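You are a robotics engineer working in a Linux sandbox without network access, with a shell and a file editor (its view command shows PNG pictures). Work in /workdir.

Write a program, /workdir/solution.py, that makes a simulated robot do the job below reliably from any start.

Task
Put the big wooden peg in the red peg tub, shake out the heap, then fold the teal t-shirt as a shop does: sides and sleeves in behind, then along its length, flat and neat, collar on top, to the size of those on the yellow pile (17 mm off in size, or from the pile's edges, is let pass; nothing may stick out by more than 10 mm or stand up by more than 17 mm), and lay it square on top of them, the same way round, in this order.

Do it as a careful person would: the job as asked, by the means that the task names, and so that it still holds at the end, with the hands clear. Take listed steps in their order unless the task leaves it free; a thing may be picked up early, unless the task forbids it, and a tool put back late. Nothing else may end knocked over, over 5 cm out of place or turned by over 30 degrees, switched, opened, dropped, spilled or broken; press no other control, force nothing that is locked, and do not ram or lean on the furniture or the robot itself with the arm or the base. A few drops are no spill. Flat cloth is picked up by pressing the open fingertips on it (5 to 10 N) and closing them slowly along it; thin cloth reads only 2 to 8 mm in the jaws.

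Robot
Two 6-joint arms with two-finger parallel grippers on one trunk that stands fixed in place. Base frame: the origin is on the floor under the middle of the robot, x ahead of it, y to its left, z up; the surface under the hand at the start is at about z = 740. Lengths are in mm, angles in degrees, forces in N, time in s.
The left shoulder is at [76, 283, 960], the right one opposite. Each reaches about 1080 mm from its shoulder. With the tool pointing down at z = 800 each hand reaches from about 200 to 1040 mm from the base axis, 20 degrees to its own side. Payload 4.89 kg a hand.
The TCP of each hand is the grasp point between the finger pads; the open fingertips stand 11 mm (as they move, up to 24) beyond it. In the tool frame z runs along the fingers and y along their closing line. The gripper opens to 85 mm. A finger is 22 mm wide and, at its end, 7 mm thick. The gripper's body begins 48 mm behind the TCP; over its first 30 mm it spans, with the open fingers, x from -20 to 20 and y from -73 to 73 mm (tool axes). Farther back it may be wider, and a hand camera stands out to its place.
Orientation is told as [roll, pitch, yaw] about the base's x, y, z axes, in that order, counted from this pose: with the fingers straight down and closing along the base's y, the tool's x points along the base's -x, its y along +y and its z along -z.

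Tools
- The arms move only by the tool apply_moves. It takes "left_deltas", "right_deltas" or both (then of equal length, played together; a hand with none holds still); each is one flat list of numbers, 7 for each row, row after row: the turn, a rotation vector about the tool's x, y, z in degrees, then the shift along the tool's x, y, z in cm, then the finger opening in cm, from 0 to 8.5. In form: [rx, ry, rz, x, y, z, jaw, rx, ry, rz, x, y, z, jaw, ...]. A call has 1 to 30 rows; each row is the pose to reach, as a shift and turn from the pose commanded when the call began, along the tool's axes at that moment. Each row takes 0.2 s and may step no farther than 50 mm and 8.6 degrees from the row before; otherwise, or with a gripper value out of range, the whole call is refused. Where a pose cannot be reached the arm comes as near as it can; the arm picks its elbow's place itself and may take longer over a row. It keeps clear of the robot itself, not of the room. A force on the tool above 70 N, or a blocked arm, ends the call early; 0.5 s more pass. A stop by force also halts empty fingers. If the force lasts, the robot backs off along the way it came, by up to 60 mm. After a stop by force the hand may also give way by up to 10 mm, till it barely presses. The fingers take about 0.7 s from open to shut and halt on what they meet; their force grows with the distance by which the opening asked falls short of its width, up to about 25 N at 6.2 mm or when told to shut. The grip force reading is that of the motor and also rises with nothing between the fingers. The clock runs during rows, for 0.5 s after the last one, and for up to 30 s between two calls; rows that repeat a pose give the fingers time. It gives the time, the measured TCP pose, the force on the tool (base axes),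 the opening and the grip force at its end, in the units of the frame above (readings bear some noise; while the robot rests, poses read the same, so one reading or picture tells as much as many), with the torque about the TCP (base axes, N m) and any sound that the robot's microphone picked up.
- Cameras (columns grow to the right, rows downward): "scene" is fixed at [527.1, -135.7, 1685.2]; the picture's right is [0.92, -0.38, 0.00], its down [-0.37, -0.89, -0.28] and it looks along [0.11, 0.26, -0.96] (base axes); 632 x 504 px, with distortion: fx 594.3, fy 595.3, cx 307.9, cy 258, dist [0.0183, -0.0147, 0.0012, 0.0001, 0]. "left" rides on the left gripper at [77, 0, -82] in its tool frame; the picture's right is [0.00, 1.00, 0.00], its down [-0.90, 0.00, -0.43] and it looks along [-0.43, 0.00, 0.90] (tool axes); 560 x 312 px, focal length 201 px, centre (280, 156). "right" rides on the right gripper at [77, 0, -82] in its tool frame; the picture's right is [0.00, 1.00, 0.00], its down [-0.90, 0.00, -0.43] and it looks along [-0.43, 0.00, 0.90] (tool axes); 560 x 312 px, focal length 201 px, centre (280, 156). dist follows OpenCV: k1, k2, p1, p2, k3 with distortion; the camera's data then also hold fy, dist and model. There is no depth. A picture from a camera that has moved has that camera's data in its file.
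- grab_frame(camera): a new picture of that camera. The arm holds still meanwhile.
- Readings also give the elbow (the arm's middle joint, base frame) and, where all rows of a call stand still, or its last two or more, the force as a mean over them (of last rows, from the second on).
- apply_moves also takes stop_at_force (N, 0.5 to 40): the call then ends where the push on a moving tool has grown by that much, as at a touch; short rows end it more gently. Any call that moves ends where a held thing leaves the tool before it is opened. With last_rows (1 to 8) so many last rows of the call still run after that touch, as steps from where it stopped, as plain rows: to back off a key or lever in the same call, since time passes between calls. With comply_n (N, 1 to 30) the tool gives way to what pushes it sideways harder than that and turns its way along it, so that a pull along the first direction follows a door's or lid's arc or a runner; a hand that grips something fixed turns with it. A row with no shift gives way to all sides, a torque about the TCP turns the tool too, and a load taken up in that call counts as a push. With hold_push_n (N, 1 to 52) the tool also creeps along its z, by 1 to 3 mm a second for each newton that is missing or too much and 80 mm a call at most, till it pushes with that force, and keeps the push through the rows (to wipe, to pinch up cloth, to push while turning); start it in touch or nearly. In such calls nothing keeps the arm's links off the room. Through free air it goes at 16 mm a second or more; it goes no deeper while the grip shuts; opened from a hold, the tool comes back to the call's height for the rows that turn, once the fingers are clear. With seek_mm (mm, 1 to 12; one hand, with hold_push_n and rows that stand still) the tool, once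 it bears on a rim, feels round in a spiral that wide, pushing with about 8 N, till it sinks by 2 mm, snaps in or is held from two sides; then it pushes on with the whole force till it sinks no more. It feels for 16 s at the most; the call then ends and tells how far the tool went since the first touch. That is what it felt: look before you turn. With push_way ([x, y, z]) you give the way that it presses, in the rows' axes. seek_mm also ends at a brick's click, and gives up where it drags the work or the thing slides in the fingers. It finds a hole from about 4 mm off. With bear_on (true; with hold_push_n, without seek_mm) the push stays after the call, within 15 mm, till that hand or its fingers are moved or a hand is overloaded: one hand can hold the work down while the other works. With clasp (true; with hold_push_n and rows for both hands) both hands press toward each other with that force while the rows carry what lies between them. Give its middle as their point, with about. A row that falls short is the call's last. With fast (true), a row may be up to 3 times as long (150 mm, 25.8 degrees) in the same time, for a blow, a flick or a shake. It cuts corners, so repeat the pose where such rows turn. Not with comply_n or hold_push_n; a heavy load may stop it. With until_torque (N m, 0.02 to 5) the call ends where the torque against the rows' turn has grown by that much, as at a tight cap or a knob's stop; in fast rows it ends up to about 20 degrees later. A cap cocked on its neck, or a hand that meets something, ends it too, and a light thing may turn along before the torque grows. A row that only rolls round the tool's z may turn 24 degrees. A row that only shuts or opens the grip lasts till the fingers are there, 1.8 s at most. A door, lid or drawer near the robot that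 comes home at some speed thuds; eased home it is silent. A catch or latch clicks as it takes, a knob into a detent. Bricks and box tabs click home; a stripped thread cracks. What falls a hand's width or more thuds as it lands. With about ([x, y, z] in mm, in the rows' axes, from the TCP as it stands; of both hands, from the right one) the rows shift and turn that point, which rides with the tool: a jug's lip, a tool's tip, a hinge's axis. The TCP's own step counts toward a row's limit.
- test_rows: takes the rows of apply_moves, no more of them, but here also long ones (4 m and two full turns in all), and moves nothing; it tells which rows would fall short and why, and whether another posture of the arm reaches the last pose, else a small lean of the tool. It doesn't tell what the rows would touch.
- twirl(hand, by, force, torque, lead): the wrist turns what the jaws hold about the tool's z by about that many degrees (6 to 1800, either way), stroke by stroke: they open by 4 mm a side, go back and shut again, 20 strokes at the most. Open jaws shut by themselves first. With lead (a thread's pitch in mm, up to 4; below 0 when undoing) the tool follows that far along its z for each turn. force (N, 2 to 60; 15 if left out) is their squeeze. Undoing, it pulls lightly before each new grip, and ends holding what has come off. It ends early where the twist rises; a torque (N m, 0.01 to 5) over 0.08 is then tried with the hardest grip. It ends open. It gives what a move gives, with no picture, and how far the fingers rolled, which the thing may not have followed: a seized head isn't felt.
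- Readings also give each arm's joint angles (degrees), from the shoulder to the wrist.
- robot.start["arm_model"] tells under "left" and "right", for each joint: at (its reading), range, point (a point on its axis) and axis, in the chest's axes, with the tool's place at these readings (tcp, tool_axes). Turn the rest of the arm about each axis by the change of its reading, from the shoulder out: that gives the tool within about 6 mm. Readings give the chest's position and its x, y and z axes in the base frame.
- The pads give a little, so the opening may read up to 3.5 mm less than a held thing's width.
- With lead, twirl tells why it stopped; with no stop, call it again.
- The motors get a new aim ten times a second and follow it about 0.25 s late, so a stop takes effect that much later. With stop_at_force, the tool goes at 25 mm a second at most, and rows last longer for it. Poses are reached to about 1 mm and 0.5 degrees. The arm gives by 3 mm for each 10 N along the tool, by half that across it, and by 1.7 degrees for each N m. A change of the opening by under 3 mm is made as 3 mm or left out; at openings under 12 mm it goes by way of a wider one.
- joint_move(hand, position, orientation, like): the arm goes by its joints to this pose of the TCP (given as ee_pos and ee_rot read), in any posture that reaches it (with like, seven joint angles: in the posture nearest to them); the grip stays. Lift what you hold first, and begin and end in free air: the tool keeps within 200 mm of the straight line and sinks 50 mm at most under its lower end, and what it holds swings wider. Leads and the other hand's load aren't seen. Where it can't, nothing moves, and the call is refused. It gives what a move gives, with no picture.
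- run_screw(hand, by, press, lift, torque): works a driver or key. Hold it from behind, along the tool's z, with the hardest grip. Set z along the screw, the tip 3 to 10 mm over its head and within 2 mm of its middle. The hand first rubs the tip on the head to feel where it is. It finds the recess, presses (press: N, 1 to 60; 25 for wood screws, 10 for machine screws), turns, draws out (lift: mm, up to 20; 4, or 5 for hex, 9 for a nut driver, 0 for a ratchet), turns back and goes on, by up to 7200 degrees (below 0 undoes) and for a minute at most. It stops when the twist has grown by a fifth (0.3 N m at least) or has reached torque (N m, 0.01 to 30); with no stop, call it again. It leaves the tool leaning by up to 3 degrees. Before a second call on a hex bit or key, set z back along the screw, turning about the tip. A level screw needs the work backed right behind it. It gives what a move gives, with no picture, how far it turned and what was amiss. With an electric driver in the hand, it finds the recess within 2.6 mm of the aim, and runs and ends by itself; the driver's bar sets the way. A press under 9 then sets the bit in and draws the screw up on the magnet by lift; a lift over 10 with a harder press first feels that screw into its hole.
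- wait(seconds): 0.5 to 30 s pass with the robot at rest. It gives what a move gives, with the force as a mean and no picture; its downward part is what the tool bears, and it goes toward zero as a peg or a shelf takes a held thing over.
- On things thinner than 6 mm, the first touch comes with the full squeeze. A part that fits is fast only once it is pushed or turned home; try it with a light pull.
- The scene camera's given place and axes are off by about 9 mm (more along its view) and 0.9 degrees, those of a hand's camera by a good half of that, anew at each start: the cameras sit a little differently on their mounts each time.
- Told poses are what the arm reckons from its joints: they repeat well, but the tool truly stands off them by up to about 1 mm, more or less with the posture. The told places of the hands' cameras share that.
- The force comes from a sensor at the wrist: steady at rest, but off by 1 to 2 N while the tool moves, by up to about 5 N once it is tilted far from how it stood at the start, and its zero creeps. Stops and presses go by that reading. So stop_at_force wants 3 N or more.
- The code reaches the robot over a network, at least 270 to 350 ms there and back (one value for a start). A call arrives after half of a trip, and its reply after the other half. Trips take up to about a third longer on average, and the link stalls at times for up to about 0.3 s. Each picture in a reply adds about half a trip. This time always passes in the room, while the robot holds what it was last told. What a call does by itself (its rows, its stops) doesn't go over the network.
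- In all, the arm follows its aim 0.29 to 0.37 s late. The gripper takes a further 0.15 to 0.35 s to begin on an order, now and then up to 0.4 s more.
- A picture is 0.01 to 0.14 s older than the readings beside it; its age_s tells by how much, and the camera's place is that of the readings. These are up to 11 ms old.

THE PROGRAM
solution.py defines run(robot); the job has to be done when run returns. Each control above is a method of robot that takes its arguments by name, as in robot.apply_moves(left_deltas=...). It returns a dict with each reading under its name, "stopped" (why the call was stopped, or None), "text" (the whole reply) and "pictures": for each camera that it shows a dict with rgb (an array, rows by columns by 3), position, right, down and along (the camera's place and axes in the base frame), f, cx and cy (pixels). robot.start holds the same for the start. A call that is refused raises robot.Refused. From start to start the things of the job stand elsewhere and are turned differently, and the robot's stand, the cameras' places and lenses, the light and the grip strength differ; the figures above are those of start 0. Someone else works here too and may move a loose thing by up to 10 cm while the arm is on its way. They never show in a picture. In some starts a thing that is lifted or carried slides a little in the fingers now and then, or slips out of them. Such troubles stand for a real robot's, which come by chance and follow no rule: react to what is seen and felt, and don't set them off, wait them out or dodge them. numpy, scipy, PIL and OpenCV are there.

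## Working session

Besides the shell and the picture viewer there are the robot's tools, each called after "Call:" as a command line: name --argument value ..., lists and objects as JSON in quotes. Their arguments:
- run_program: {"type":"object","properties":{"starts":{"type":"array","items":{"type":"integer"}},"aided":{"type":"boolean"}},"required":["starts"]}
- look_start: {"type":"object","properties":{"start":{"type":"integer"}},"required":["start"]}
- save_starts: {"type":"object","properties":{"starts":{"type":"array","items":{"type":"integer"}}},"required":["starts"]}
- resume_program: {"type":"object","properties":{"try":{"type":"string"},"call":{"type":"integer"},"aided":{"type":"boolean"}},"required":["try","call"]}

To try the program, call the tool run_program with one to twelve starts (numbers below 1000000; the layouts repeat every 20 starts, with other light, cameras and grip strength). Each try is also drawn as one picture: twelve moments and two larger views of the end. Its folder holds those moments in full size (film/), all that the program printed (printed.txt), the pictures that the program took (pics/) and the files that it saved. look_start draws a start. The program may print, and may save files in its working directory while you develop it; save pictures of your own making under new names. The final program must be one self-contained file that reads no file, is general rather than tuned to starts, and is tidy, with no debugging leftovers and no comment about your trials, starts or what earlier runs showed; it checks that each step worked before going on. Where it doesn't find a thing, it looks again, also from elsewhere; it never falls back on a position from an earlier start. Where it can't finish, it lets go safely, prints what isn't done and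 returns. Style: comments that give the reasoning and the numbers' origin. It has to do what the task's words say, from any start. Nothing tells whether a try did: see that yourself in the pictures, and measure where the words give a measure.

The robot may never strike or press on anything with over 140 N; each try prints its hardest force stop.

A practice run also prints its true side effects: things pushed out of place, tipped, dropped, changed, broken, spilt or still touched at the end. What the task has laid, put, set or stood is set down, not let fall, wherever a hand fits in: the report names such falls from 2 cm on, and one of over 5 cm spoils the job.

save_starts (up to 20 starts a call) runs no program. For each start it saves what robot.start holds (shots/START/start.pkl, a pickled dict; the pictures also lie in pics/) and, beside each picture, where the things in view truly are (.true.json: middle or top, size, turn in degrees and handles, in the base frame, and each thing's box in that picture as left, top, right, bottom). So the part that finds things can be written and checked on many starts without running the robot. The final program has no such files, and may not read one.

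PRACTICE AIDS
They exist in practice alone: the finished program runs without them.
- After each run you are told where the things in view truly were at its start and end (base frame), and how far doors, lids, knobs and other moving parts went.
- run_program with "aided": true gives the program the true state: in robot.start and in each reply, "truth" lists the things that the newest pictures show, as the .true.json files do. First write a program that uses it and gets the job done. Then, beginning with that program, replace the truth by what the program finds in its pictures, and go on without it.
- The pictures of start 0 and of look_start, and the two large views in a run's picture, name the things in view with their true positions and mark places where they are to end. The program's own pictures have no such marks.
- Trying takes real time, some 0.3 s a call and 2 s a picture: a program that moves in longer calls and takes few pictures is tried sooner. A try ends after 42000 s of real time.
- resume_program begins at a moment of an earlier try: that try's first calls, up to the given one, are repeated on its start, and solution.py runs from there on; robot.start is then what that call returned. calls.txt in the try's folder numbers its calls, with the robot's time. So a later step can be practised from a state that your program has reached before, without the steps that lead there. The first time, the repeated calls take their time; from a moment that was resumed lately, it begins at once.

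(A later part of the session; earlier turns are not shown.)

```bash
cd /workdir && sed -n 1,420p dev/job.py
```

```text
# ---------------------------------------------------------------- the job

@dataclass(frozen=True)
class Grip:
    """Where cloth is pinched: the inner finger stays at spot, the outer one comes in from outward."""
    spot: np.ndarray
    outward: np.ndarray
    jaw: float
    near: float                              # the yaw to keep near to
    turn: float = 0.0                        # how far the hand will turn with the cloth
    step: float = 0.0                        # how much higher the inner finger rests than the outer one
    most: float = 135.0                      # the largest yaw, either way
    level: float = 0.0                       # of what the cloth lies on, over the table


@dataclass(frozen=True)
class Span:
    """Both hands holding one edge of the cloth; facing is square to it, with the left hand on the left."""
    middle: np.ndarray
    facing: float
    half: float
    yaw: dict                                # of each hand, counted from facing

    @classmethod
    def of(cls, poses, facing=0.0):
        across = (poses["left"].tip - poses["right"].tip)[:2]
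        facing += wrap(bearing(across) - 90 - facing)
        return cls((poses["left"].tip + poses["right"].tip)[:2] / 2, facing, np.linalg.norm(across) / 2,
                   {hand: pose.yaw - facing for hand, pose in poses.items()})

    def poses(self, middle, z, facing=None, lean=0.0):
        facing = self.facing if facing is None else facing
        return keep_apart({hand: Pose(at(middle + left_of(heading(facing)) * SIDE[hand] * self.half, z),
                                      float(np.clip(facing + self.yaw[hand], -140, 140)), heading(facing) * lean, 0.0)
                           for hand in HANDS})


def inner_tip(pose, outward):
    """Where the inner finger ends; shut on cloth, the fingers stay some 4 mm apart."""
    return pose.tip - pose.axes[:, 1] * math.copysign(max(pose.jaw, 4) / 2, pose.axes[:2, 1] @ outward)


def closing(pose, outward, jaw, tilt=None):
    """A pinching pose shut to that opening, and tilted that far outward, with its inner finger in the same place."""
    lean = pose.lean if tilt is None else pose.lean - outward * (tilt + pose.lean @ outward)
    shut = pose.but(jaw=min(jaw, pose.jaw), lean=lean)
    return shut.shifted(*(inner_tip(pose, outward) - inner_tip(shut, outward)))


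def arc(starts, ends):
    """Legs that take pinched cloth over to the end poses.

    An arc 0.7 as high as a half circle leaves the flap slack, so that the rest is not dragged.
    """
    ways = {hand: np.linalg.norm((end.tip - starts[hand].tip)[:2]) for hand, end in ends.items()}
    return [{hand: starts[hand].toward(end, t).but(
        tip=starts[hand].toward(end, (1 - math.cos(math.pi * t)) / 2).tip + vec(0, 0, 0.35 * ways[hand] * math.sin(math.pi * t)),
        jaw=0.0) for hand, end in ends.items()} for t in np.linspace(0, 1, 1 + max(7, round(max(ways.values()) / 20)))[1:]]


# Poses of the left hand (x, y, height over the table, yaw, lean); the right hand mirrors them.
# The first four turn the cameras widely, which their calibration needs.
SURVEY = [(600, 330, 300, 80, (0, -10)), (560, 260, 360, 0, (-10, 0)),
          (620, 200, 210, -45, (-15, 10)), (620, 200, 320, -90, (0, 0))]
OTHER_VIEWS = [(560, 160, 380, 0, (-10, 0)), (520, 420, 300, 0, (-10, 0)), (760, 260, 380, 0, (5, 0))]
CLOTH_IN_JAWS = 0.4                          # cloth reads 1 to 8 mm, empty jaws 0


class Job:
    def __init__(self, robot):
        self.robot, self.arms = robot, Arms(robot)
        self.mount = {hand: np.zeros(6) for hand in HANDS}
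        self.table = 740.0                   # as told; felt before it matters
        self.edge = self.tub = self.pile = self.peg = self.heap = self.bench = None

    # ------------------------------------------------------------ looking and feeling

    def picture(self, hand):
        data = self.robot.grab_frame(camera=hand)["pictures"][hand]
        keep(self, hand, data)  # DEV
        return Picture.of(data, self.arms.gap(hand)).corrected(self.mount[hand])

    def overview(self, x, y, height, yaw, lean):
        self.arms.travel({hand: Pose(vec(x, SIDE[hand] * y, self.table + height), SIDE[hand] * yaw,
                                     vec(lean[0], SIDE[hand] * lean[1])) for hand in HANDS})
        return [self.picture(hand) for hand in HANDS]

    def search(self, name, find, pictures=()):
        """What find makes of the pictures, or else of new ones from elsewhere."""
        for view in (None, *OTHER_VIEWS):
            found = find(self.overview(*view) if view else pictures) if view or pictures else None
            if found is not None:
                return found
        raise Failed(f"the {name} is nowhere to be seen")

    def whole_table(self, height, step=3.0):
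        return Grid(self.edge.place(300, 0), (290, 720), self.table + height, step, self.edge.axis)

    def aside(self, hand, spot):
        """Where a hand waits while the other one works at spot."""
        y = SIDE[hand] * max(SIDE[hand] * spot[1] + 400, 150)
        return Pose(vec(520, y, self.table + 230), float(np.clip(self.arms.pose[hand].yaw, -90, 90)))

    def look_down(self, hand, spot, height, yaw):
        """A picture from straight above spot. Leaning back by 12 degrees puts the fingers out of its way."""
        pose = Pose(np.zeros(3), yaw, -12 * heading(yaw))
        pose = pose.but(tip=at(spot, self.table + height) - pose.axes @ (CAMERA_ON_TOOL - vec(0, 0, TIP)))
        self.arms.travel({hand: pose, OTHER[hand]: self.aside(OTHER[hand], spot)})
        return [self.picture(hand)]

    def feel_height(self, hand, spot, above):
        """The height of the surface at spot, felt with shut fingers from a height that is surely above it."""
        pose = Pose(at(spot, above), self.arms.pose[hand].yaw, jaw=0.0)
        self.arms.travel({hand: pose.shifted(0, 0, 50), OTHER[hand]: self.aside(OTHER[hand], spot)}, {hand: pose})
        self.arms.move({hand: pose.shifted(0, 0, -75)}, step=5, stop_at_force=4)
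        touched, height = self.arms.reply["stopped"], self.arms.pose[hand].tip[2]
        self.arms.move({hand: pose.shifted(0, 0, 50)})
        if not touched:
            raise Failed("nothing is felt where a surface was seen")
        return height

    def survey(self):
        """Calibrates the hand cameras, finds all things and feels the table's and the pile's height."""
        shots = [(hand, Picture.of(self.robot.start["pictures"][hand], self.arms.gap(hand))) for hand in HANDS]
        for view in SURVEY:
            shots += zip(HANDS, self.overview(*view))
        self.mount = calibrate(shots, self.table)
        pictures = [picture.corrected(self.mount[hand]) for hand, picture in shots]
        self.edge = find_front_edge(pictures, self.table)
        self.tub = self.search("tub", self.tub_in, pictures)
        self.pile = self.search("yellow pile", self.pile_in, pictures)
        self.peg = self.search("peg", self.peg_in, pictures)
        self.heap = self.search("teal shirt", self.shirt_in, pictures)
        spots = np.array([at(self.edge.place(u, v), 0) for u in range(50, 201, 25) for v in range(0, 351, 25)])
        room = np.min([box.distance(spots) for box in (self.tub, self.pile, self.peg, self.heap)], axis=0)
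        # The lower of two places counts, in case that something lies at one.
        first = spots[np.argmax(room)]
        second = spots[np.argmax(np.minimum(room, np.linalg.norm(spots - first, axis=1) / 2))]
        self.table = min([self.feel_height("left", spot, self.table + 35) for spot in (first, second)])
        # Folded cloth has hollows, so the higher of two places counts.
        self.pile = replace(self.pile, top=max(self.feel_height("right", self.pile.place(u, u), self.table + 80) for u in (-35, 35)))
        self.measure_pile()
        log("survey", self.table, self.edge, self.tub, self.pile, self.peg)  # DEV

    def tub_in(self, pictures):
        return find_box(pictures, self.whole_table(30), is_red, 4000)

    def pile_in(self, pictures):
        return find_box(pictures, self.whole_table(40), is_yellow, 15000)

    def shirt_in(self, pictures):
        return find_box(pictures, self.whole_table(20), is_teal, 8000)

    def peg_in(self, pictures, near=None):
        grid = self.whole_table(PEG_HEIGHT, 2.0) if near is None else Grid(near, (170, 170), self.table + PEG_HEIGHT, 1.5)
        score, peg = find_peg(pictures, grid, self.board)
        return peg if score > 0.46 else None          # a peg scores 0.53 to 0.76, anything else under 0.39

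    def measure_pile(self):
        """Looks closely at the top shirt of the pile; its outline is widest 10 mm under its top."""
        top = self.pile.top
        for _ in range(3):
            pictures = self.look_down("right", self.pile.centre, 360, wrist_yaw(bearing(self.pile.axis) + 90, 90))
            seen = find_box(pictures, Grid(self.pile.centre, (280, 280), top - 10, 1.0), is_yellow, 15000)
            seen = seen or self.search("yellow pile", self.pile_in)
            centred = np.linalg.norm(seen.centre - self.pile.centre) < 20
            self.pile = replace(seen, top=top)
            if centred:
                self.pile = collar_end(pictures, self.pile)
                return
        raise Failed("the yellow pile cannot be made out")

    # ------------------------------------------------------------ the peg

    def look_at_tub(self, hand):
        """Measures the tub's rim, 40 mm high; tells whether something wooden lies in it."""
        for _ in range(3):
            yaw = wrist_yaw(bearing(self.tub.axis), self.arms.pose[hand].yaw)
            pictures = self.look_down(hand, self.tub.centre, 270, yaw)
            seen = find_box(pictures, Grid(self.tub.centre, (220, 220), self.table + 38, 1.0), is_red, 4000)
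            seen = seen or self.search("tub", self.tub_in)
            centred = np.linalg.norm(seen.centre - self.tub.centre) < 20
            self.tub = replace(seen, top=self.table + 40)
            if centred:
                inside = Grid(seen.centre, (seen.length / 2 - 8, seen.width / 2 - 8), self.table + 25, 1.0, seen.axis)
                wood = largest_patch(is_wood(top_view(pictures, inside)[0])).sum()
                log("in tub", wood, self.tub)  # DEV
                return wood > PEG_LENGTH * PEG_WIDTH / 3
        raise Failed("the tub cannot be made out")

    def take_peg(self, hand):
        """Grips the peg across its middle; tells whether the hand has it."""
        yaw = wrist_yaw(bearing(self.peg.axis), self.arms.pose[hand].yaw)
        peg = self.peg_in(self.look_down(hand, self.peg.centre, 240, yaw), self.peg.centre)
        self.peg = peg or self.search("peg", self.peg_in)
        if peg is None:
            return False
        # A last look from just above, for the peg may have been moved while the hand came.
        grip = Pose(at(peg.centre, self.table + 2), wrist_yaw(bearing(peg.axis), yaw), jaw=50.0)
        self.arms.move({hand: grip.shifted(0, 0, 55)})
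        again = self.peg_in([self.picture(hand)], peg.centre)
        if again is None or np.linalg.norm(again.centre - peg.centre) > 8 or abs(again.axis @ peg.axis) < 0.98:
            self.peg = again or peg
            self.arms.move({hand: grip.shifted(0, 0, 130)})
            return False
        self.arms.move({hand: grip.shifted(0, 0, PEG_HEIGHT + 6)})
        self.arms.move({hand: grip}, step=6, stop_at_force=5)
        if self.arms.pose[hand].tip[2] < self.table + 7:
            self.arms.move({hand: grip.but(jaw=0.0)})
            if abs(self.arms.gap(hand) - PEG_WIDTH) < 6:
                return True
        self.arms.move({hand: grip.shifted(0, 0, 10)}, {hand: grip.shifted(0, 0, 130)})
        return False

    def set_peg_down(self, hand):
        """Carries the peg low over the rim and lowers it till it bears on the tub's floor."""
        for _ in range(3):
            yaw = wrist_yaw(bearing(self.tub.axis), self.arms.pose[hand].yaw)
            here, over = self.arms.pose[hand], Pose(at(self.tub.centre, self.tub.top + 22), yaw, jaw=0.0)
            self.arms.move({hand: here.but(tip=at(here.tip, over.tip[2]))}, {hand: over})
            if self.arms.gap(hand) < 6:
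                break
            self.arms.move({hand: over.but(tip=at(over.tip, self.table))}, step=6, stop_at_force=4)
            if self.arms.pose[hand].tip[2] < self.table + 25:
                break
            # Stopped on the rim: the tub is no longer where it was seen.
            self.arms.move({hand: over.shifted(*(55 * heading(yaw)), 70).but(lean=-12 * heading(yaw))})
            seen = find_box([self.picture(hand)], Grid(self.tub.centre, (220, 220), self.table + 38, 1.0), is_red, 4000)
            self.tub = replace(seen or self.tub, top=self.tub.top)
        else:
            raise Failed("the peg does not go into the tub")
        opened = self.arms.pose[hand].but(jaw=PEG_WIDTH + 12)
        self.arms.move({hand: opened})
        self.arms.move({hand: opened.but(tip=at(opened.tip, self.table + 130))})

    def peg_to_tub(self):
        hand = "left" if self.tub.centre[1] + self.peg.centre[1] > 0 else "right"
        self.look_at_tub(hand)
        for _ in range(7):
            if any(self.take_peg(hand) for _ in range(3)):
                self.set_peg_down(hand)
                if self.look_at_tub(hand):
                    return
        raise Failed("the peg is not in the tub")

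    # ------------------------------------------------------------ handling cloth

    @property
    def tabletop(self):
        """Of the table's edges, only the near one comes into play."""
        return Box(self.edge.place(500, 0), self.edge.axis, 1000, 2000, self.table)

    @property
    def board(self):
        """The board under the pile; it shows by up to 30 mm all round and is 10 mm thick."""
        return replace(self.pile.grown(30), top=self.table + 10)

    def note_obstacles(self):
        """From now on the hands keep out of these boxes; the margins cover the gaps between the hands' points."""
        self.arms.obstacles = [replace(self.tub.grown(7), top=self.tub.top + 3), self.pile.grown(7), self.board, self.tabletop]

    def choose_bench(self):
        """The frame in which the shirt is to lie, collar near: with room round its sleeves, and in reach."""
        outline = ((20, 140), (60, 200), (108, 235), (170, 195), (230, 165), (300, 165), (370, 165), (435, 165))
        spots = np.array([(u, share * v) for u, v in outline for share in np.linspace(-1, 1, 7)])
        best = (-np.inf, None)
        for u, v in product(range(16, 200, 10), range(-300, 301, 5)):
            bench = Box(self.edge.place(u, v), self.edge.axis)
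            points = np.c_[bench.place(spots[:, :1], spots[:, 1:]), np.full(len(spots), self.table + 5)]
            tub, pile, board = (box.distance(points).min() for box in (self.tub, self.pile, self.board))
            # Arms reach the hem well up to x = 890 and have room at the collar from x = 430 on.
            score = (min(tub - 15, pile - 21, board, 55) - 0.5 * max(bench.centre[0] + SHIRT_LENGTH - 890, 0)
                     - 0.1 * max(430 - bench.centre[0], 0) - 0.03 * abs(bench.centre[1]))
            best = max(best, (score, bench), key=lambda entry: entry[0])
        self.bench = best[1]
        log("bench", self.bench, best[0])  # DEV

    def look_at_shirt(self, spot, height=400, thick=6):
        """The shirt's outline, seen by both hands from its two sides. Thick is how high its edges are."""
        for attempt in range(4):
            spot = vec(np.clip(spot[0], 470, 780), np.clip(spot[1], -300, 300))
            self.arms.travel({hand: Pose(at(spot + vec(0, SIDE[hand] * 125), self.table + height - 106), -SIDE[hand] * 90)
                              for hand in HANDS})
            cloth = Cloth([self.picture(hand) for hand in HANDS], Grid(spot, (400, 340), self.table + thick / 2, 1.5), self.tabletop)
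            show(self, cloth)  # DEV
            if cloth.area and cloth.whole:
                return cloth
            spot = cloth.middle if cloth.area else self.search("teal shirt", self.shirt_in).centre
            height = min(height + 70, 520)
        raise Failed("the shirt cannot be seen whole")

    def is_clear(self, hand, pose):
        """Whether the arm can take a pose and rise from it, with only the fingertips near the table."""
        return bool(hand_points(pose, 10)[:, 2].min() > self.table + 10 and self.arms.is_free(pose)
                    and arm_links(hand, pose) and arm_links(hand, pose.shifted(0, 0, 40)))

    def grip_poses(self, hand, grip, turns):
        """Poses for a grip as (cost, pose, outward), cheapest first.

        Both fingertips must bear on the cloth, so the hand leans only square to its closing line.
        A finger beyond the table's edge would hook under it.
        """
        options = []
        for turn, lean in product(turns, range(-44, 45, 4)):
            outward = heading(bearing(grip.outward) + turn)
            pose = Pose(at(grip.spot + outward * grip.jaw / 2, self.table + grip.level + 2 + 11 * math.sin(math.radians(abs(lean)))),
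                        wrist_yaw(bearing(outward) - 90, grip.near, grip.turn, grip.most),
                        left_of(outward) * lean - outward * math.degrees(grip.step / (grip.jaw + 7)), grip.jaw)
            if self.tabletop.grown(-14).holds(grip.spot + outward * grip.jaw) and self.is_clear(hand, pose):
                options.append((abs(lean) + 1.5 * abs(turn), pose, outward))
        return sorted(options, key=lambda option: option[0])

    def plan_pinch(self, grips, turns=(0, 10, -10, 20, -20, 30, -30, 45, -45)):
        """The cheapest poses for the grips that keep the arms apart, as hand -> (pose, outward); or None."""
        choices = sorted(product(*(self.grip_poses(hand, grip, turns) for hand, grip in grips.items())),
                         key=lambda choice: sum(option[0] ** 2 for option in choice))
        for choice in choices[:3000]:
            plan = {hand: option[1:] for hand, option in zip(grips, choice)}
            if len(plan) == 1 or all(
                    arm_clearance({hand: closing(*plan[hand], jaw) for hand in HANDS}) > ARM_GAP for jaw in (85.0, 0.0)):
                return plan
        return None

    def come_down(self, poses):
        """Lowers the hands to just over these poses, gently in case that something is in the way; tells whether they got there."""
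        self.arms.move({hand: pose.shifted(0, 0, 7) for hand, pose in poses.items()}, step=10, stop_at_force=10)
        return all(np.linalg.norm(self.arms.pose[hand].tip - pose.tip) < 17 for hand, pose in poses.items())

    def pinch(self, plan, above=70, clear_of=None, least=CLOTH_IN_JAWS):
        """Presses the open fingers on the cloth with 7 N and shuts them along it; tells whether all hands hold it.

        If only one hand pinches, the other waits clear of the place where it will go.
        """
        if plan is None:
            raise Mishap("the hands cannot get at the cloth")
        poses = {hand: pose for hand, (pose, _) in plan.items()}
        idle = {hand: self.aside(hand, clear_of) for hand in HANDS if hand not in plan}
        # Where one arm passes over the other, it has to come down later.
        hovers = [{hand: within_reach(hand, pose.shifted(0, 0, above + extra)) for (hand, pose), extra in zip(poses.items(), extras)}
                  for extras in ((0, 0), (50, -25), (-25, 50))]
        hover = max(hovers, key=lambda hover: min(arm_clearance({**idle, **hover}), ARM_GAP))
        self.arms.travel({**idle, **hover})
        if self.come_down(poses):
            rows = {}
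            for hand, (pose, outward) in plan.items():
                jaws = [pose.jaw] * 2 + list(np.arange(pose.jaw - 8, 11, -8)) + [0.0] * 2
                rows[hand] = [closing(pose, outward, jaw) for jaw in jaws]
            self.arms.play(rows, hold_push_n=7)
            say(self, "pinched")  # DEV
            if all(least < self.arms.gap(hand) < 16 for hand in plan):
                return True
        self.let_go(plan, vec(0, 0))
        return False

    def carry(self, *legs, **options):
        """Moves with cloth in the hands, and checks that it stays there."""
        self.arms.move(*legs, **options)
        say(self, "carried")  # DEV
        for hand, goal in legs[-1].items():
            if self.arms.gap(hand) < CLOTH_IN_JAWS:
                raise Mishap("the cloth slipped out of a hand")
            if not options.get("stop_at_force") and np.linalg.norm(self.arms.pose[hand].tip - goal.tip) > 35:
                raise Mishap("an arm was held up")

    def let_go(self, hands, wipe, jaw=30.0, rise=3.0):
        """Opens the fingers a little, strokes the end that they held flat along wipe, and lifts them."""
        opened = {hand: self.arms.pose[hand].but(jaw=jaw) for hand in hands}
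        self.arms.move(opened)
        legs = [{hand: pose.shifted(*(share * wipe), height) for hand, pose in opened.items()}
                for share, height in ((1, rise), (1.3, 45), (1.3, 90))]
        self.arms.move(*(path_apart(legs, opened) if len(opened) == 2 else legs), step=23)

    def stretch(self, facing, most, step):
        """Draws the hands apart till the edge between them is taut, and eases it again."""
        span, poses = Span.of(self.arms.pose, facing), dict(self.arms.pose)
        across = left_of(heading(span.facing))
        self.carry({hand: pose.shifted(*(across * SIDE[hand] * max(most / 2 - span.half, 1)), 0) for hand, pose in poses.items()},
                   step=step, stop_at_force=4)
        span = Span.of(self.arms.pose, facing)
        log("taut at", round(2 * span.half))  # DEV
        return replace(span, half=span.half - step)

    def shake(self, span, middle, low, high):
        """Shakes the hanging shirt twice, up and down; each turning point is given twice, as fast rows cut corners."""
        down, up = (span.poses(middle, self.table + height) for height in (low, high))
        self.carry(down, up, up, down, down, up, up, down, down, step=140, turn=24, fast=True)

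    def put_down(self, hanging=False):
        """Lays whatever cloth the hands still hold on the table, and frees them.

        Cloth that hangs, also over the table's edge, is first drawn wholly onto the table.
        """
        holding = [hand for hand in HANDS if self.arms.pose[hand].jaw == 0 and self.arms.gap(hand) > CLOTH_IN_JAWS]
        height = max((self.arms.pose[hand].tip[2] for hand in holding), default=0)
        if holding and (hanging or height > self.table + 110):
            for u, z in ((80, max(height, self.table + 200)), (400, self.table + 20)):
                spot = self.bench.place(u, 0)
                if len(holding) == 2:
                    self.arms.move(Span.of(self.arms.pose).poses(spot, z, 0.0))
                else:
                    hand, = holding
                    self.arms.travel({hand: Pose(at(spot, z), self.arms.pose[hand].yaw, jaw=0.0),
                                      OTHER[hand]: self.aside(OTHER[hand], spot)})
        low = [hand for hand in HANDS if self.arms.pose[hand].tip[2] < self.table + 140]
        if low:
            self.let_go(low, vec(0, 0))

    # ------------------------------------------------------------ shaking out

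    def corner_grip(self, hand, corner, turn):
        """On the pile, both fingers keep well inside its edges, so that they pinch nothing but the teal shirt."""
        place, outward, _ = corner
        grip = Grip(place - 21 * outward, outward, 34, -SIDE[hand] * 45, turn)
        if not self.pile.grown(10).holds(grip.spot):
            return grip
        return replace(grip, spot=self.pile.place(*np.clip(self.pile.local(place), (-62, -54), (62, 54))),
                       level=self.pile.top - self.table + 3)
```

```bash
cd /workdir && sed -n 420,820p dev/job.py
```

```text
    def plan_corners(self, pairs, facing, skip):
        """A pinch at the first pair of corners that the hands can get at and turn to facing, or at a later one."""
        plans = []
        for pair in pairs[:20]:
            left, right = sorted(pair, key=lambda corner: -corner[0] @ heading(70))
            turn = wrap(facing + 90 - bearing(left[0] - right[0]))
            plan = self.plan_pinch({hand: self.corner_grip(hand, corner, turn) for hand, corner in zip(HANDS, (left, right))},
                                   turns=(0, 20, -20, 45, -45))
            plans += [plan] if plan else []
            if len(plans) > skip:
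                break
        return plans[-1] if plans else None

    def plan_hem(self, hem, face_up):
        """A pinch at both ends of the hem, if the wrists can turn the shirt's face away from the robot from there."""
        facing = bearing(hem.axis if face_up else -hem.axis)
        across = left_of(heading(facing))
        grips = {hand: Grip(hem.centre + across * SIDE[hand] * (hem.width / 2 - 15) + 20 * hem.axis, -hem.axis, 32,
                            facing - SIDE[hand] * 90, -facing) for hand in HANDS}
        return self.plan_pinch(grips) if abs(facing) < 125 else None

    def spread_crosswise(self):
        """Shakes the shirt by what the hands hold, the sleeves if all went well, and lays it out from right to left.

        That bares the hem. Lying crosswise, it then needs just a quarter turn, whichever face is up.
        """
        span = Span.of(self.arms.pose, -45.0)
        # The hem, 330 mm under the sleeves, is to land wholly on the table and within 1000 mm of the left shoulder.
        x = max(self.edge.centre[0] + 170, 640)
        landing = vec(x, max(self.bench.centre[1] - 160, SHOULDER[1] - math.sqrt(1000 ** 2 - (x + SLEEVE_SPAN / 2 - SHOULDER[0]) ** 2)))
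        aloft = vec(630, landing[1])
        self.carry({hand: pose.shifted(0, 0, 130) for hand, pose in self.arms.pose.items()},
                   *[span.poses(span.middle + share * (aloft - span.middle), self.table + 180 + 200 * share,
                                span.facing + share * (-90 - span.facing)) for share in (0.33, 0.67, 1.0)])
        span = self.stretch(-90.0, SLEEVE_SPAN + 30, 5.0)
        self.shake(span, aloft, 370, 480)
        self.carry(*[span.poses(landing + vec(0, y), self.table + height)
                     for y, height in ((0, 360), (0, 310), (90, 213), (190, 117), (240, 68), (290, 20))])
        self.let_go(HANDS, vec(0, 0), jaw=50.0)

    def spread_lengthwise(self, inward, trailing_end, brush=False):
        """Shakes the shirt by one end and draws it up over the table's edge, which smooths it.

        Inward is the way from the hands to the rest of it. The other end is left that far from the table's edge.
        With brush, it is first drawn down over that edge, which frees sleeves that lie on its back.
        """
        span = Span.of(self.arms.pose)
        span = replace(span, half=min(span.half, BODY_WIDTH / 2))
        square, middle = bearing(self.bench.axis), self.edge.local(self.bench.centre)[1]
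        place = lambda u: self.edge.place(u, middle)
        lifted = span.middle + 76 * inward
        try:
            self.carry(span.poses(lifted, self.table + 190),
                       *[span.poses(lifted + share * (place(200 if brush else 20) - lifted), self.table + 380 + 85 * share,
                                    span.facing + share * (square - span.facing)) for share in np.linspace(0, 1, 5)])
            span = self.stretch(square, BODY_WIDTH + 10, 2.5)
            if brush:
                self.carry(*[span.poses(place(u), self.table + height, square)
                             for u, height in ((200, 400), (90, 250), (-50, 190), (-50, 300), (10, 460))])
            self.shake(span, place(10), 460, 550)
            end = trailing_end + 402                 # the shirt's length less the pinch
            self.carry(*[span.poses(place(u), self.table + height, square)
                         for u, height in ((-60, 460), (-60, 140), (40, 60), (end - 60, 35), (end, 10))])
        except Mishap:
            self.put_down(hanging=True)
            raise
        self.let_go(HANDS, 35 * self.bench.axis, rise=0.0)

    def shake_out(self, spot, end):
        """Shakes the shirt till it lies flat and face down on the bench; gives its outline and frame.

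        What hangs lowest lands last, so each shake bares true corners for the next, until the hem lies open.
        Shaken by its hem, it lies flat. End is the way to the end that is taken first; None for a heap.
        """
        to_collar, by_hem, by_end, missed = vec(0, 0), 0, 0, 0
        for _ in range(ROUNDS):
            stage(self, "spread")  # DEV
            cloth = self.look_at_packet() if self.pile.holds(spot) else None
            cloth = cloth if cloth and cloth.area and cloth.whole else self.look_at_shirt(spot)
            hem = cloth.hem(to_collar)
            shirt = hem and by_hem and cloth.flat_shirt(hem)
            if shirt and shirt.axis @ self.bench.axis > 0.97 and np.linalg.norm(shirt.centre - self.bench.centre) < 70:
                return cloth, shirt
            log("hem", hem, "print", cloth.print_area, "counts", by_hem, by_end, missed, end)  # DEV
            hem_plan = self.plan_hem(hem, cloth.face_up) if hem and by_hem < 2 and missed < 2 else None
            # Two shakes of one kind that did not help are followed by one of another kind.
            crosswise = end is None or by_end == 2 or (hem is not None and not by_hem)
            plan = hem_plan or (self.plan_corners(cloth.corner_pairs(hem), -90, missed) if crosswise else
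                                self.plan_corners(cloth.end_pairs(end), 0, missed))
            try:
                if not self.pinch(plan, above=70 if hem_plan else 110):
                    spot, missed = cloth.middle, missed + 1
                    continue
                if hem_plan:
                    self.spread_lengthwise(hem.axis, self.edge.local(self.bench.centre)[0], brush=not cloth.face_up)
                    to_collar, end, by_hem, by_end = -self.bench.axis, -self.bench.axis, by_hem + 1, 0
                elif crosswise:
                    self.spread_crosswise()
                    to_collar, end, by_hem, by_end = vec(0, 1), vec(0, -1), 0, 0
                else:
                    # 65 mm from the table's edge there is room to pinch the other end.
                    self.spread_lengthwise(unit(cloth.middle - Span.of(self.arms.pose).middle), 65)
                    to_collar, end, by_hem, by_end = vec(0, 0), -self.bench.axis, 0, by_end + 1
            except Mishap as mishap:
                log("MISHAP", mishap)  # DEV
                self.put_down()
                to_collar, end, by_hem, by_end = vec(0, 0), -self.bench.axis, 0, 0
            spot, missed = self.bench.place(200, 0), 0
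        raise Failed("the shirt does not come to lie flat")

    # ------------------------------------------------------------ folding

    def plan_fold(self, grips, goals, lean):
        """A pinch with both hands and the way over to the goals, as (cost, pinch, legs); the cost is infinite if there is none.

        The hands roll over with the cloth by lean, as far as the arms have room for that.
        """
        plan = self.plan_pinch(grips)
        if plan is None:
            return np.inf, None, None
        starts = {hand: closing(*plan[hand], 0.0) for hand in HANDS}
        legs = path_apart(arc(starts, {hand: pose.but(tip=goals[hand], lean=lean) for hand, pose in starts.items()}), starts)
        if min(map(arm_clearance, legs)) < ARM_GAP - 4 or not all(self.is_clear(*end) for end in legs[-1].items()):
            return np.inf, None, None
        cost = sum(pose.lean @ pose.lean + 3 * wrap(bearing(outward) - bearing(grips[hand].outward)) ** 2
                   + np.sum((legs[-1][hand].lean - lean) ** 2) for hand, (pose, outward) in plan.items())
        return cost, plan, legs

    def side_spot(self, cloth, shirt, side, start, end, bite=24):
        """Where to pinch the outermost cloth between two values of u, as (u, distance from the middle line)."""
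        v = cloth.edge(shirt, side, start, end)[1] - bite
        along = np.arange(start, end + 1, 2.0)
        return np.mean(along[cloth.covers(shirt.place(along[:, None], side * v))]), v

    def fold_side(self, cloth, shirt, side, half):
        """Folds a side in with both hands, at the sleeve and near the hem, so that it turns over in one piece.

        Where the arms have no room for that, they take the sleeve farther in and the side farther from the hem.
        """
        outward = side * left_of(shirt.axis)
        best = (np.inf, None, None)
        for extra, bite, u in ((0, 24, LOWER), (1500, 24, LOWER - 30), (2500, 50, LOWER), (4000, 50, LOWER - 30), (7000, 70, LOWER - 45)):
            for far in HANDS if best[0] > extra else ():
                spots = {far: self.side_spot(cloth, shirt, side, u - 10, u + 10),
                         OTHER[far]: self.side_spot(cloth, shirt, side, 45, 185, bite)}
                cost, plan, legs = self.plan_fold(
                    {hand: Grip(shirt.place(u, side * v), outward, 36, 0.0) for hand, (u, v) in spots.items()},
                    {hand: at(shirt.place(u, side * (2 * half - v)), self.table + (16 if hand == far else 22))
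                     for hand, (u, v) in spots.items()}, 30 * outward)
                best = min(best, (cost + extra, plan, legs), key=lambda entry: entry[0])
        _, plan, legs = best
        log("fold side", side, np.round(best[0]), round(half), plan and [(h[0], np.round(shirt.local(p.tip)), round(p.yaw), np.round(p.lean), np.round(legs[-1][h].lean)) for h, (p, _) in plan.items()])  # DEV
        if plan and self.pinch(plan):
            self.carry(*legs)
            self.let_go(HANDS, -14 * outward, jaw=26.0, rise=18.0)

    def fold_in(self, cloth, shirt, hand, start, end, half):
        """Folds the outermost cloth between two values of u in with one hand, about a line that far from the middle."""
        side = SIDE[hand]
        outward = side * left_of(shirt.axis)
        u, v = self.side_spot(cloth, shirt, side, start, end)
        plan = self.plan_pinch({hand: Grip(shirt.place(u, side * v), outward, 36, 0.0)},
                               turns=(0, 15, -15, 30, -30, 50, -50, 80, -80))
        if self.pinch(plan, clear_of=shirt.centre):
            log("fold in", hand, round(u), round(v), round(2 * half - v))  # DEV
            goal = at(shirt.place(u, side * (2 * half - v)), self.table + (16 if u > 200 else 22))
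            self.carry(*arc(self.arms.pose, {hand: self.arms.pose[hand].but(tip=goal, lean=30 * outward)}))
            self.let_go([hand], -14 * outward, jaw=26.0, rise=18.0)

    def look_again(self, shirt):
        """The partly folded shirt's outline, and its frame moved along with the collar."""
        cloth = self.look_at_shirt(shirt.place(215, 0), 380, 18)
        neck = cloth.neck(shirt)
        shirt = cloth.from_collar(shirt if neck is None or np.linalg.norm(neck - shirt.centre) > 15 else replace(shirt, centre=neck))
        profile(cloth, shirt)  # DEV
        return cloth, shirt

    def fold_sides(self, cloth, shirt):
        """Folds the sides and sleeves onto the back; gives the strip's outline and frame."""
        half = self.pile.width / 2 + 3               # the first fold comes out that much narrower
        stage(self, "sides")  # DEV
        for hand in ("right", "left"):
            self.fold_side(cloth, shirt, SIDE[hand], half)
            cloth, shirt = self.look_again(shirt)
            for start, end in ((45, 185), (LOWER - 10, LOWER + 10)) * 2:
                if cloth.edge(shirt, SIDE[hand], start, end)[1] > half + 35:
                    self.fold_in(cloth, shirt, hand, start, end, half)
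                    cloth, shirt = self.look_again(shirt)
            # The second side makes up for what the first one is off.
            folded = cloth.sides(shirt, range(50, 211, 20))[HANDS.index(hand)].mean()
            half = self.pile.width / 2 + np.clip(self.pile.width / 2 - 2 - folded, -10, 10)
        strip = cloth.centred(shirt, 50, 400)
        log("strip", round(strip.width), [round(cloth.edge(strip, side, 0, 500)[1]) for side in (1, -1)])  # DEV
        force_mishap(self, "strip")  # DEV
        if abs(strip.width - self.pile.width) > 15 or np.abs(strip.local(cloth.points)[:, 1]).max() > strip.width / 2 + 15:
            raise Mishap("the sides do not stay folded")
        return cloth, strip

    def fold_across(self, cloth, strip):
        """Folds the hem onto the shoulders; gives the packet's outline and frame."""
        stage(self, "across")  # DEV
        length = self.pile.length - CROSS_IN
        # Both layers of the body and of the flap read 2.7 mm or more; less will do only in the last attempt.
        for bite, least in ((26, 2.2), (34, 2.2), (34, 1.2)):
            left, right = cloth.sides(strip, [cloth.end(strip, 0) - 35])[:, 0]
            grips, goals = {}, {}
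            for hand in HANDS:
                v = SIDE[hand] * np.clip((left + right) / 2 - 24, 52, 70)
                u = cloth.end(strip, (left - right) / 2 + v) - bite
                grips[hand] = Grip(strip.place(u, (left - right) / 2 + v), strip.axis, bite + 12, -SIDE[hand] * 90)
                # The fold's round takes up 20 mm of cloth.
                goals[hand] = at(strip.place(2 * length - u + 20, v - SIDE[hand] * HEM_SLACK), self.table + 31)
            if self.pinch(self.plan_pinch(grips), least=least):
                break
            cloth = self.look_at_shirt(strip.place(215, 0), 380, 18)
        else:
            raise Mishap("the hem cannot be pinched")
        ends = {hand: pose.but(tip=goals[hand], lean=45 * strip.axis) for hand, pose in self.arms.pose.items()}
        self.carry(*path_apart(arc(self.arms.pose, ends), self.arms.pose))
        self.let_go(HANDS, -22 * strip.axis, jaw=26.0, rise=14.0)
        cloth = self.look_at_shirt(strip.place(115, 0), 380, 24)
        profile(cloth, strip)  # DEV
        packet = cloth.from_collar(cloth.centred(strip, 50, length - 20))
        packet = replace(packet, length=cloth.end(packet, 0))
        log("packet", np.round(strip.local(packet.centre)), round(packet.length), round(packet.width))  # DEV
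        force_mishap(self, "packet")  # DEV
        if abs(packet.length - length - 8) > 22:
            raise Mishap("the hem does not stay folded")
        return cloth, packet

    def plan_shoulders(self, grips):
        """Pinches for one hand after the other, the first leaning out of the second's way; as hand -> (pose, outward)."""
        options = {hand: [option for option in self.grip_poses(hand, grips[hand], (0, 10, -10, 20, -20, 30, -30))
                          if self.is_clear(hand, closing(*option[1:], 0.0, ROOMY).but(yaw=option[1].yaw - 4 * SIDE[hand]))]
                   for hand in HANDS}
        choices = sorted(product(options["left"], options["right"]), key=lambda choice: sum(option[0] ** 2 for option in choice))
        for choice in choices:
            plan = {hand: option[1:] for hand, option in zip(HANDS, choice)}
            for first, second in (HANDS, HANDS[::-1]):
                if all(arm_clearance({first: closing(*plan[first], 0.0, ROOMY), second: pose}) > ARM_GAP - 4
                       for pose in (plan[second][0], plan[second][0].shifted(0, 0, 40), closing(*plan[second], 0.0, 20))):
                    return {first: plan[first], second: plan[second]}
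        raise Mishap("the hands cannot get at the shoulders")

    def pinch_stack(self, hand, pose, outward):
        """Pinches all layers of the packet's edge.

        The inner finger holds the stack down. The hand tilts more and more as it shuts, so that the outer
        finger keeps just over the table and pushes the lowest layers up into the jaws as well.
        """
        self.arms.move({hand: pose.shifted(0, 0, 52)})
        if not self.come_down({hand: pose}):
            return False
        self.arms.play({hand: [self.arms.pose[hand]] * 7}, hold_push_n=PUSH)
        pose, felt = self.arms.pose[hand], self.arms.measured(hand, pose)
        # The fingers swing on links: wide open they are 13 mm shorter than shut.
        height = inner_tip(felt, outward)[2] + 13 * ((pose.jaw - 12) / 73) ** 2 - self.table
        feel(self, hand, outward, "pressed %.1f" % height)  # DEV
        jaws = [*np.arange(pose.jaw, 11, -4), 8.0]
        poses = [pose]
        for jaw in jaws:
            tilt = math.degrees(math.asin(np.clip(height - CLEAR, 0, 12) / (jaw + 7)))
            poses.append(closing(pose, outward, jaw, min(tilt, TILT, 7 - poses[-1].lean @ outward)))
        poses = poses[1:]
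        # The jaws begin two rows later than the arm, so they are told two rows earlier.
        rows = [pose.but(jaw=jaw) for pose, jaw in zip([poses[0]] * 3 + poses + poses[-1:], [jaws[0], *jaws[:-1]] + [0.0] * 4)]
        self.arms.play({hand: rows}, hold_push_n=PUSH)
        feel(self, hand, outward, "shut")  # DEV
        self.arms.move({hand: closing(self.arms.pose[hand], outward, 0.0, ROOMY).shifted(0, 0, 4)})
        feel(self, hand, outward, "leant", True)  # DEV
        return self.arms.gap(hand) > 4.5          # all eight layers read 5.3 mm or more

    def lay_on_pile(self, cloth, packet):
        """Takes the packet by its shoulders, turns it face up in the air and draws it onto the pile from the near edge.

        Held from its sides, all layers keep their lengths and the collar stays free.
        """
        stage(self, "pile")  # DEV
        grips = {hand: Grip(packet.place(HOLD, SIDE[hand] * (edge - BITE)), heading(bearing(packet.axis) + SIDE[hand] * (180 - PHI)),
                            (BITE + 11 + 11 * math.cos(math.radians(PHI))) / math.sin(math.radians(PHI)), -SIDE[hand] * (90 + PHI), step=DIP, most=195)
                 for hand, edge in zip(HANDS, cloth.sides(packet, [HOLD])[:, 0])}
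        plan = self.plan_shoulders(grips)
        log("shoulders", [(h[0], np.round(packet.local(p.tip)), round(p.yaw), np.round(p.lean)) for h, (p, _) in plan.items()])  # DEV
        self.arms.travel({hand: pose.shifted(*(outward * wait), 90).but(yaw=float(np.clip(pose.yaw, -most, most)))
                          for (hand, (pose, outward)), (wait, most) in zip(plan.items(), ((0, 180), (130, 140)))})
        for hand, (pose, outward) in plan.items():
            if not self.pinch_stack(hand, pose, outward):
                self.let_go([hand], vec(0, 0), jaw=pose.jaw)
                if not self.pinch_stack(hand, pose.shifted(*(6 * outward), 0), outward):
                    raise Mishap("the shoulders cannot be pinched")
        pile, held = self.pile, dict(self.arms.pose)
        hang = packet.length - HOLD + 10

        def poses(frame, u, z, roll, wider=0.0):
            """Both hands at u in a frame, with the packet turned over by that share of half a turn."""
            result = {}
            for hand, pose in held.items():
                slant = -SIDE[hand] * (pose.yaw - bearing(packet.axis)) - 90
                way = heading(bearing(frame.axis) - SIDE[hand] * (slant + roll * (180 - 2 * slant)))
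                result[hand] = Pose(at(frame.place(u, packet.local(pose.tip)[1] + wider * SIDE[hand]), z),
                                    bearing(frame.axis) - SIDE[hand] * (90 + slant * (1 - 2 * roll)), (ROOMY + (LEAN - ROOMY) * math.sin(math.pi * roll) + 4 * roll) * way, 0.0)
            return result

        end = packet.length / 2 - HOLD + 2
        near = end - hang - DRAG
        self.carry(*path_apart([poses(packet, HOLD + 30, self.table + 70, 0.15),
                                poses(packet, HOLD + 95, self.table + hang - 20, 0.4),
                                poses(packet, HOLD + 115, pile.top + hang + 25, 0.5)], held), step=28)
        half = Span.of(held).half
        wider = self.stretch(bearing(packet.axis), 2 * half + 50, 2.0).half - half
        log("wider %.1f" % wider)  # DEV
        peek(self, "hang")  # DEV
        if wider < 19:
            wider = self.stretch(bearing(packet.axis), 2 * half + 46, 2.0).half - half
            log("wider %.1f" % wider)  # DEV
            peek(self, "hang")  # DEV
        self.carry(*path_apart([poses(pile, near, pile.top + hang + 25, 0.5, wider)], self.arms.pose), step=28)
        self.carry(*path_apart([poses(pile, near, pile.top + hang - 5, 0.5, wider),
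                                poses(pile, near + 0.45 * hang, pile.top + 0.62 * hang, 0.75, wider),
                                poses(pile, end - DRAG - 15, pile.top + 42, 0.95, wider),
                                poses(pile, end, pile.top + 20, 1.0, wider)], self.arms.pose), step=20)
        peek(self, "laid")  # DEV
        opened = {hand: pose.but(jaw=30.0) for hand, pose in self.arms.pose.items()}
        self.arms.move(opened)
        self.arms.move(*[{hand: pose.shifted(*(out * SIDE[hand] * left_of(pile.axis)), up) for hand, pose in opened.items()}
                         for out, up in ((45, 0), (60, 40), (60, 110))], step=20)

    def look_at_packet(self):
        """The packet on the pile, each corner seen from nearly straight above."""
        pile = self.pile
        yaw = wrist_yaw(bearing(pile.axis) + 90, 90)
        pictures = [self.look_down("right", pile.place(u, v), pile.top - self.table + 320, yaw)[0]
                    for u, v in ((-90, -60), (90, -60), (90, 60), (-90, 60))]
        return Cloth(pictures, Grid(pile.centre, (200, 180), pile.top + 14, 1.0, pile.axis), self.tabletop)

    def check_on_pile(self):
        """Measures the packet against the task's limits."""
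        stage(self, "first")  # DEV
        cloth, pile = self.look_at_packet(), self.pile
        verdict(self, cloth, "FIRST")  # DEV
        if not (cloth.area and cloth.whole and cloth.face_up):
            raise Mishap("the shirt does not lie face up on the pile")
        size = vec(pile.length + 10, pile.width + 5)         # the yellow shirts' rounded rims lie outside the outline seen
        own = cloth.centred(pile, -90, 60)
        placed = pile.local(cloth.points)
        straight = [*cloth.sides(own, range(-90, 71, 10)), [cloth.end(replace(own, axis=-own.axis), v) for v in range(-70, 71, 10)]]
        faults = {"is off in size": (np.abs(np.ptp(own.local(cloth.points), axis=0) - size).max(), 17),
                  "is off the pile's edges": (np.abs([placed.max(axis=0) - size / 2, placed.min(axis=0) + size / 2]).max(), 17),
                  "sticks out": (max(np.max(edge) - np.median(edge) for edge in straight), 10),
                  "stands up": (cloth.standing_up(pile.top) + 2, 17)}        # the pictures round a peak off by 2 mm
        log("VERDICT", np.ptp(own.local(cloth.points), axis=0), placed.max(axis=0), placed.min(axis=0), "turn %.1f" % wrap(bearing(own.axis) - bearing(pile.axis)), [round(f[0], 1) for f in faults.values()])  # DEV
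        force_mishap(self, "pile")  # DEV
        for fault, (amount, limit) in faults.items():
            if amount > limit:
                raise Mishap(f"the folded shirt {fault} by {amount:.0f} mm")

    def fold_and_stack(self):
        self.choose_bench()
        self.note_obstacles()
        spot, end = self.heap.centre, None
        for _ in range(FOLDINGS):
            try:
                cloth, shirt = self.shake_out(spot, end)
                cloth, shirt = self.fold_sides(cloth, shirt)
                packet = self.fold_across(cloth, shirt)
                self.measure_pile()
                self.note_obstacles()
                self.lay_on_pile(*packet)
                self.check_on_pile()
                return
            except (Mishap, self.robot.Refused) as mishap:
                log("MISHAP", mishap)  # DEV
                trouble = mishap
                self.put_down()
                # Taken by its collar end, a folded shirt falls open.
                spot = self.search("teal shirt", self.shirt_in).centre
                end = self.pile.axis if self.pile.holds(spot) else -self.bench.axis
        raise Failed(str(trouble))

    def withdraw(self):
        self.put_down()
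        self.arms.travel({hand: Pose(vec(480, SIDE[hand] * 330, self.table + 320), self.arms.pose[hand].yaw) for hand in HANDS})


def run(robot):
    job = Job(robot)
    begin(job)  # DEV
    undone = ["put the peg in the tub", "fold the shirt and lay it on the pile"]
    try:
        job.survey()
        for step in (job.peg_to_tub, job.fold_and_stack):
            step()
            undone.pop(0)
    except (Failed, robot.Refused) as trouble:
        print(f"Not done: {'; '.join(undone)} ({trouble}).")
    job.withdraw()
```

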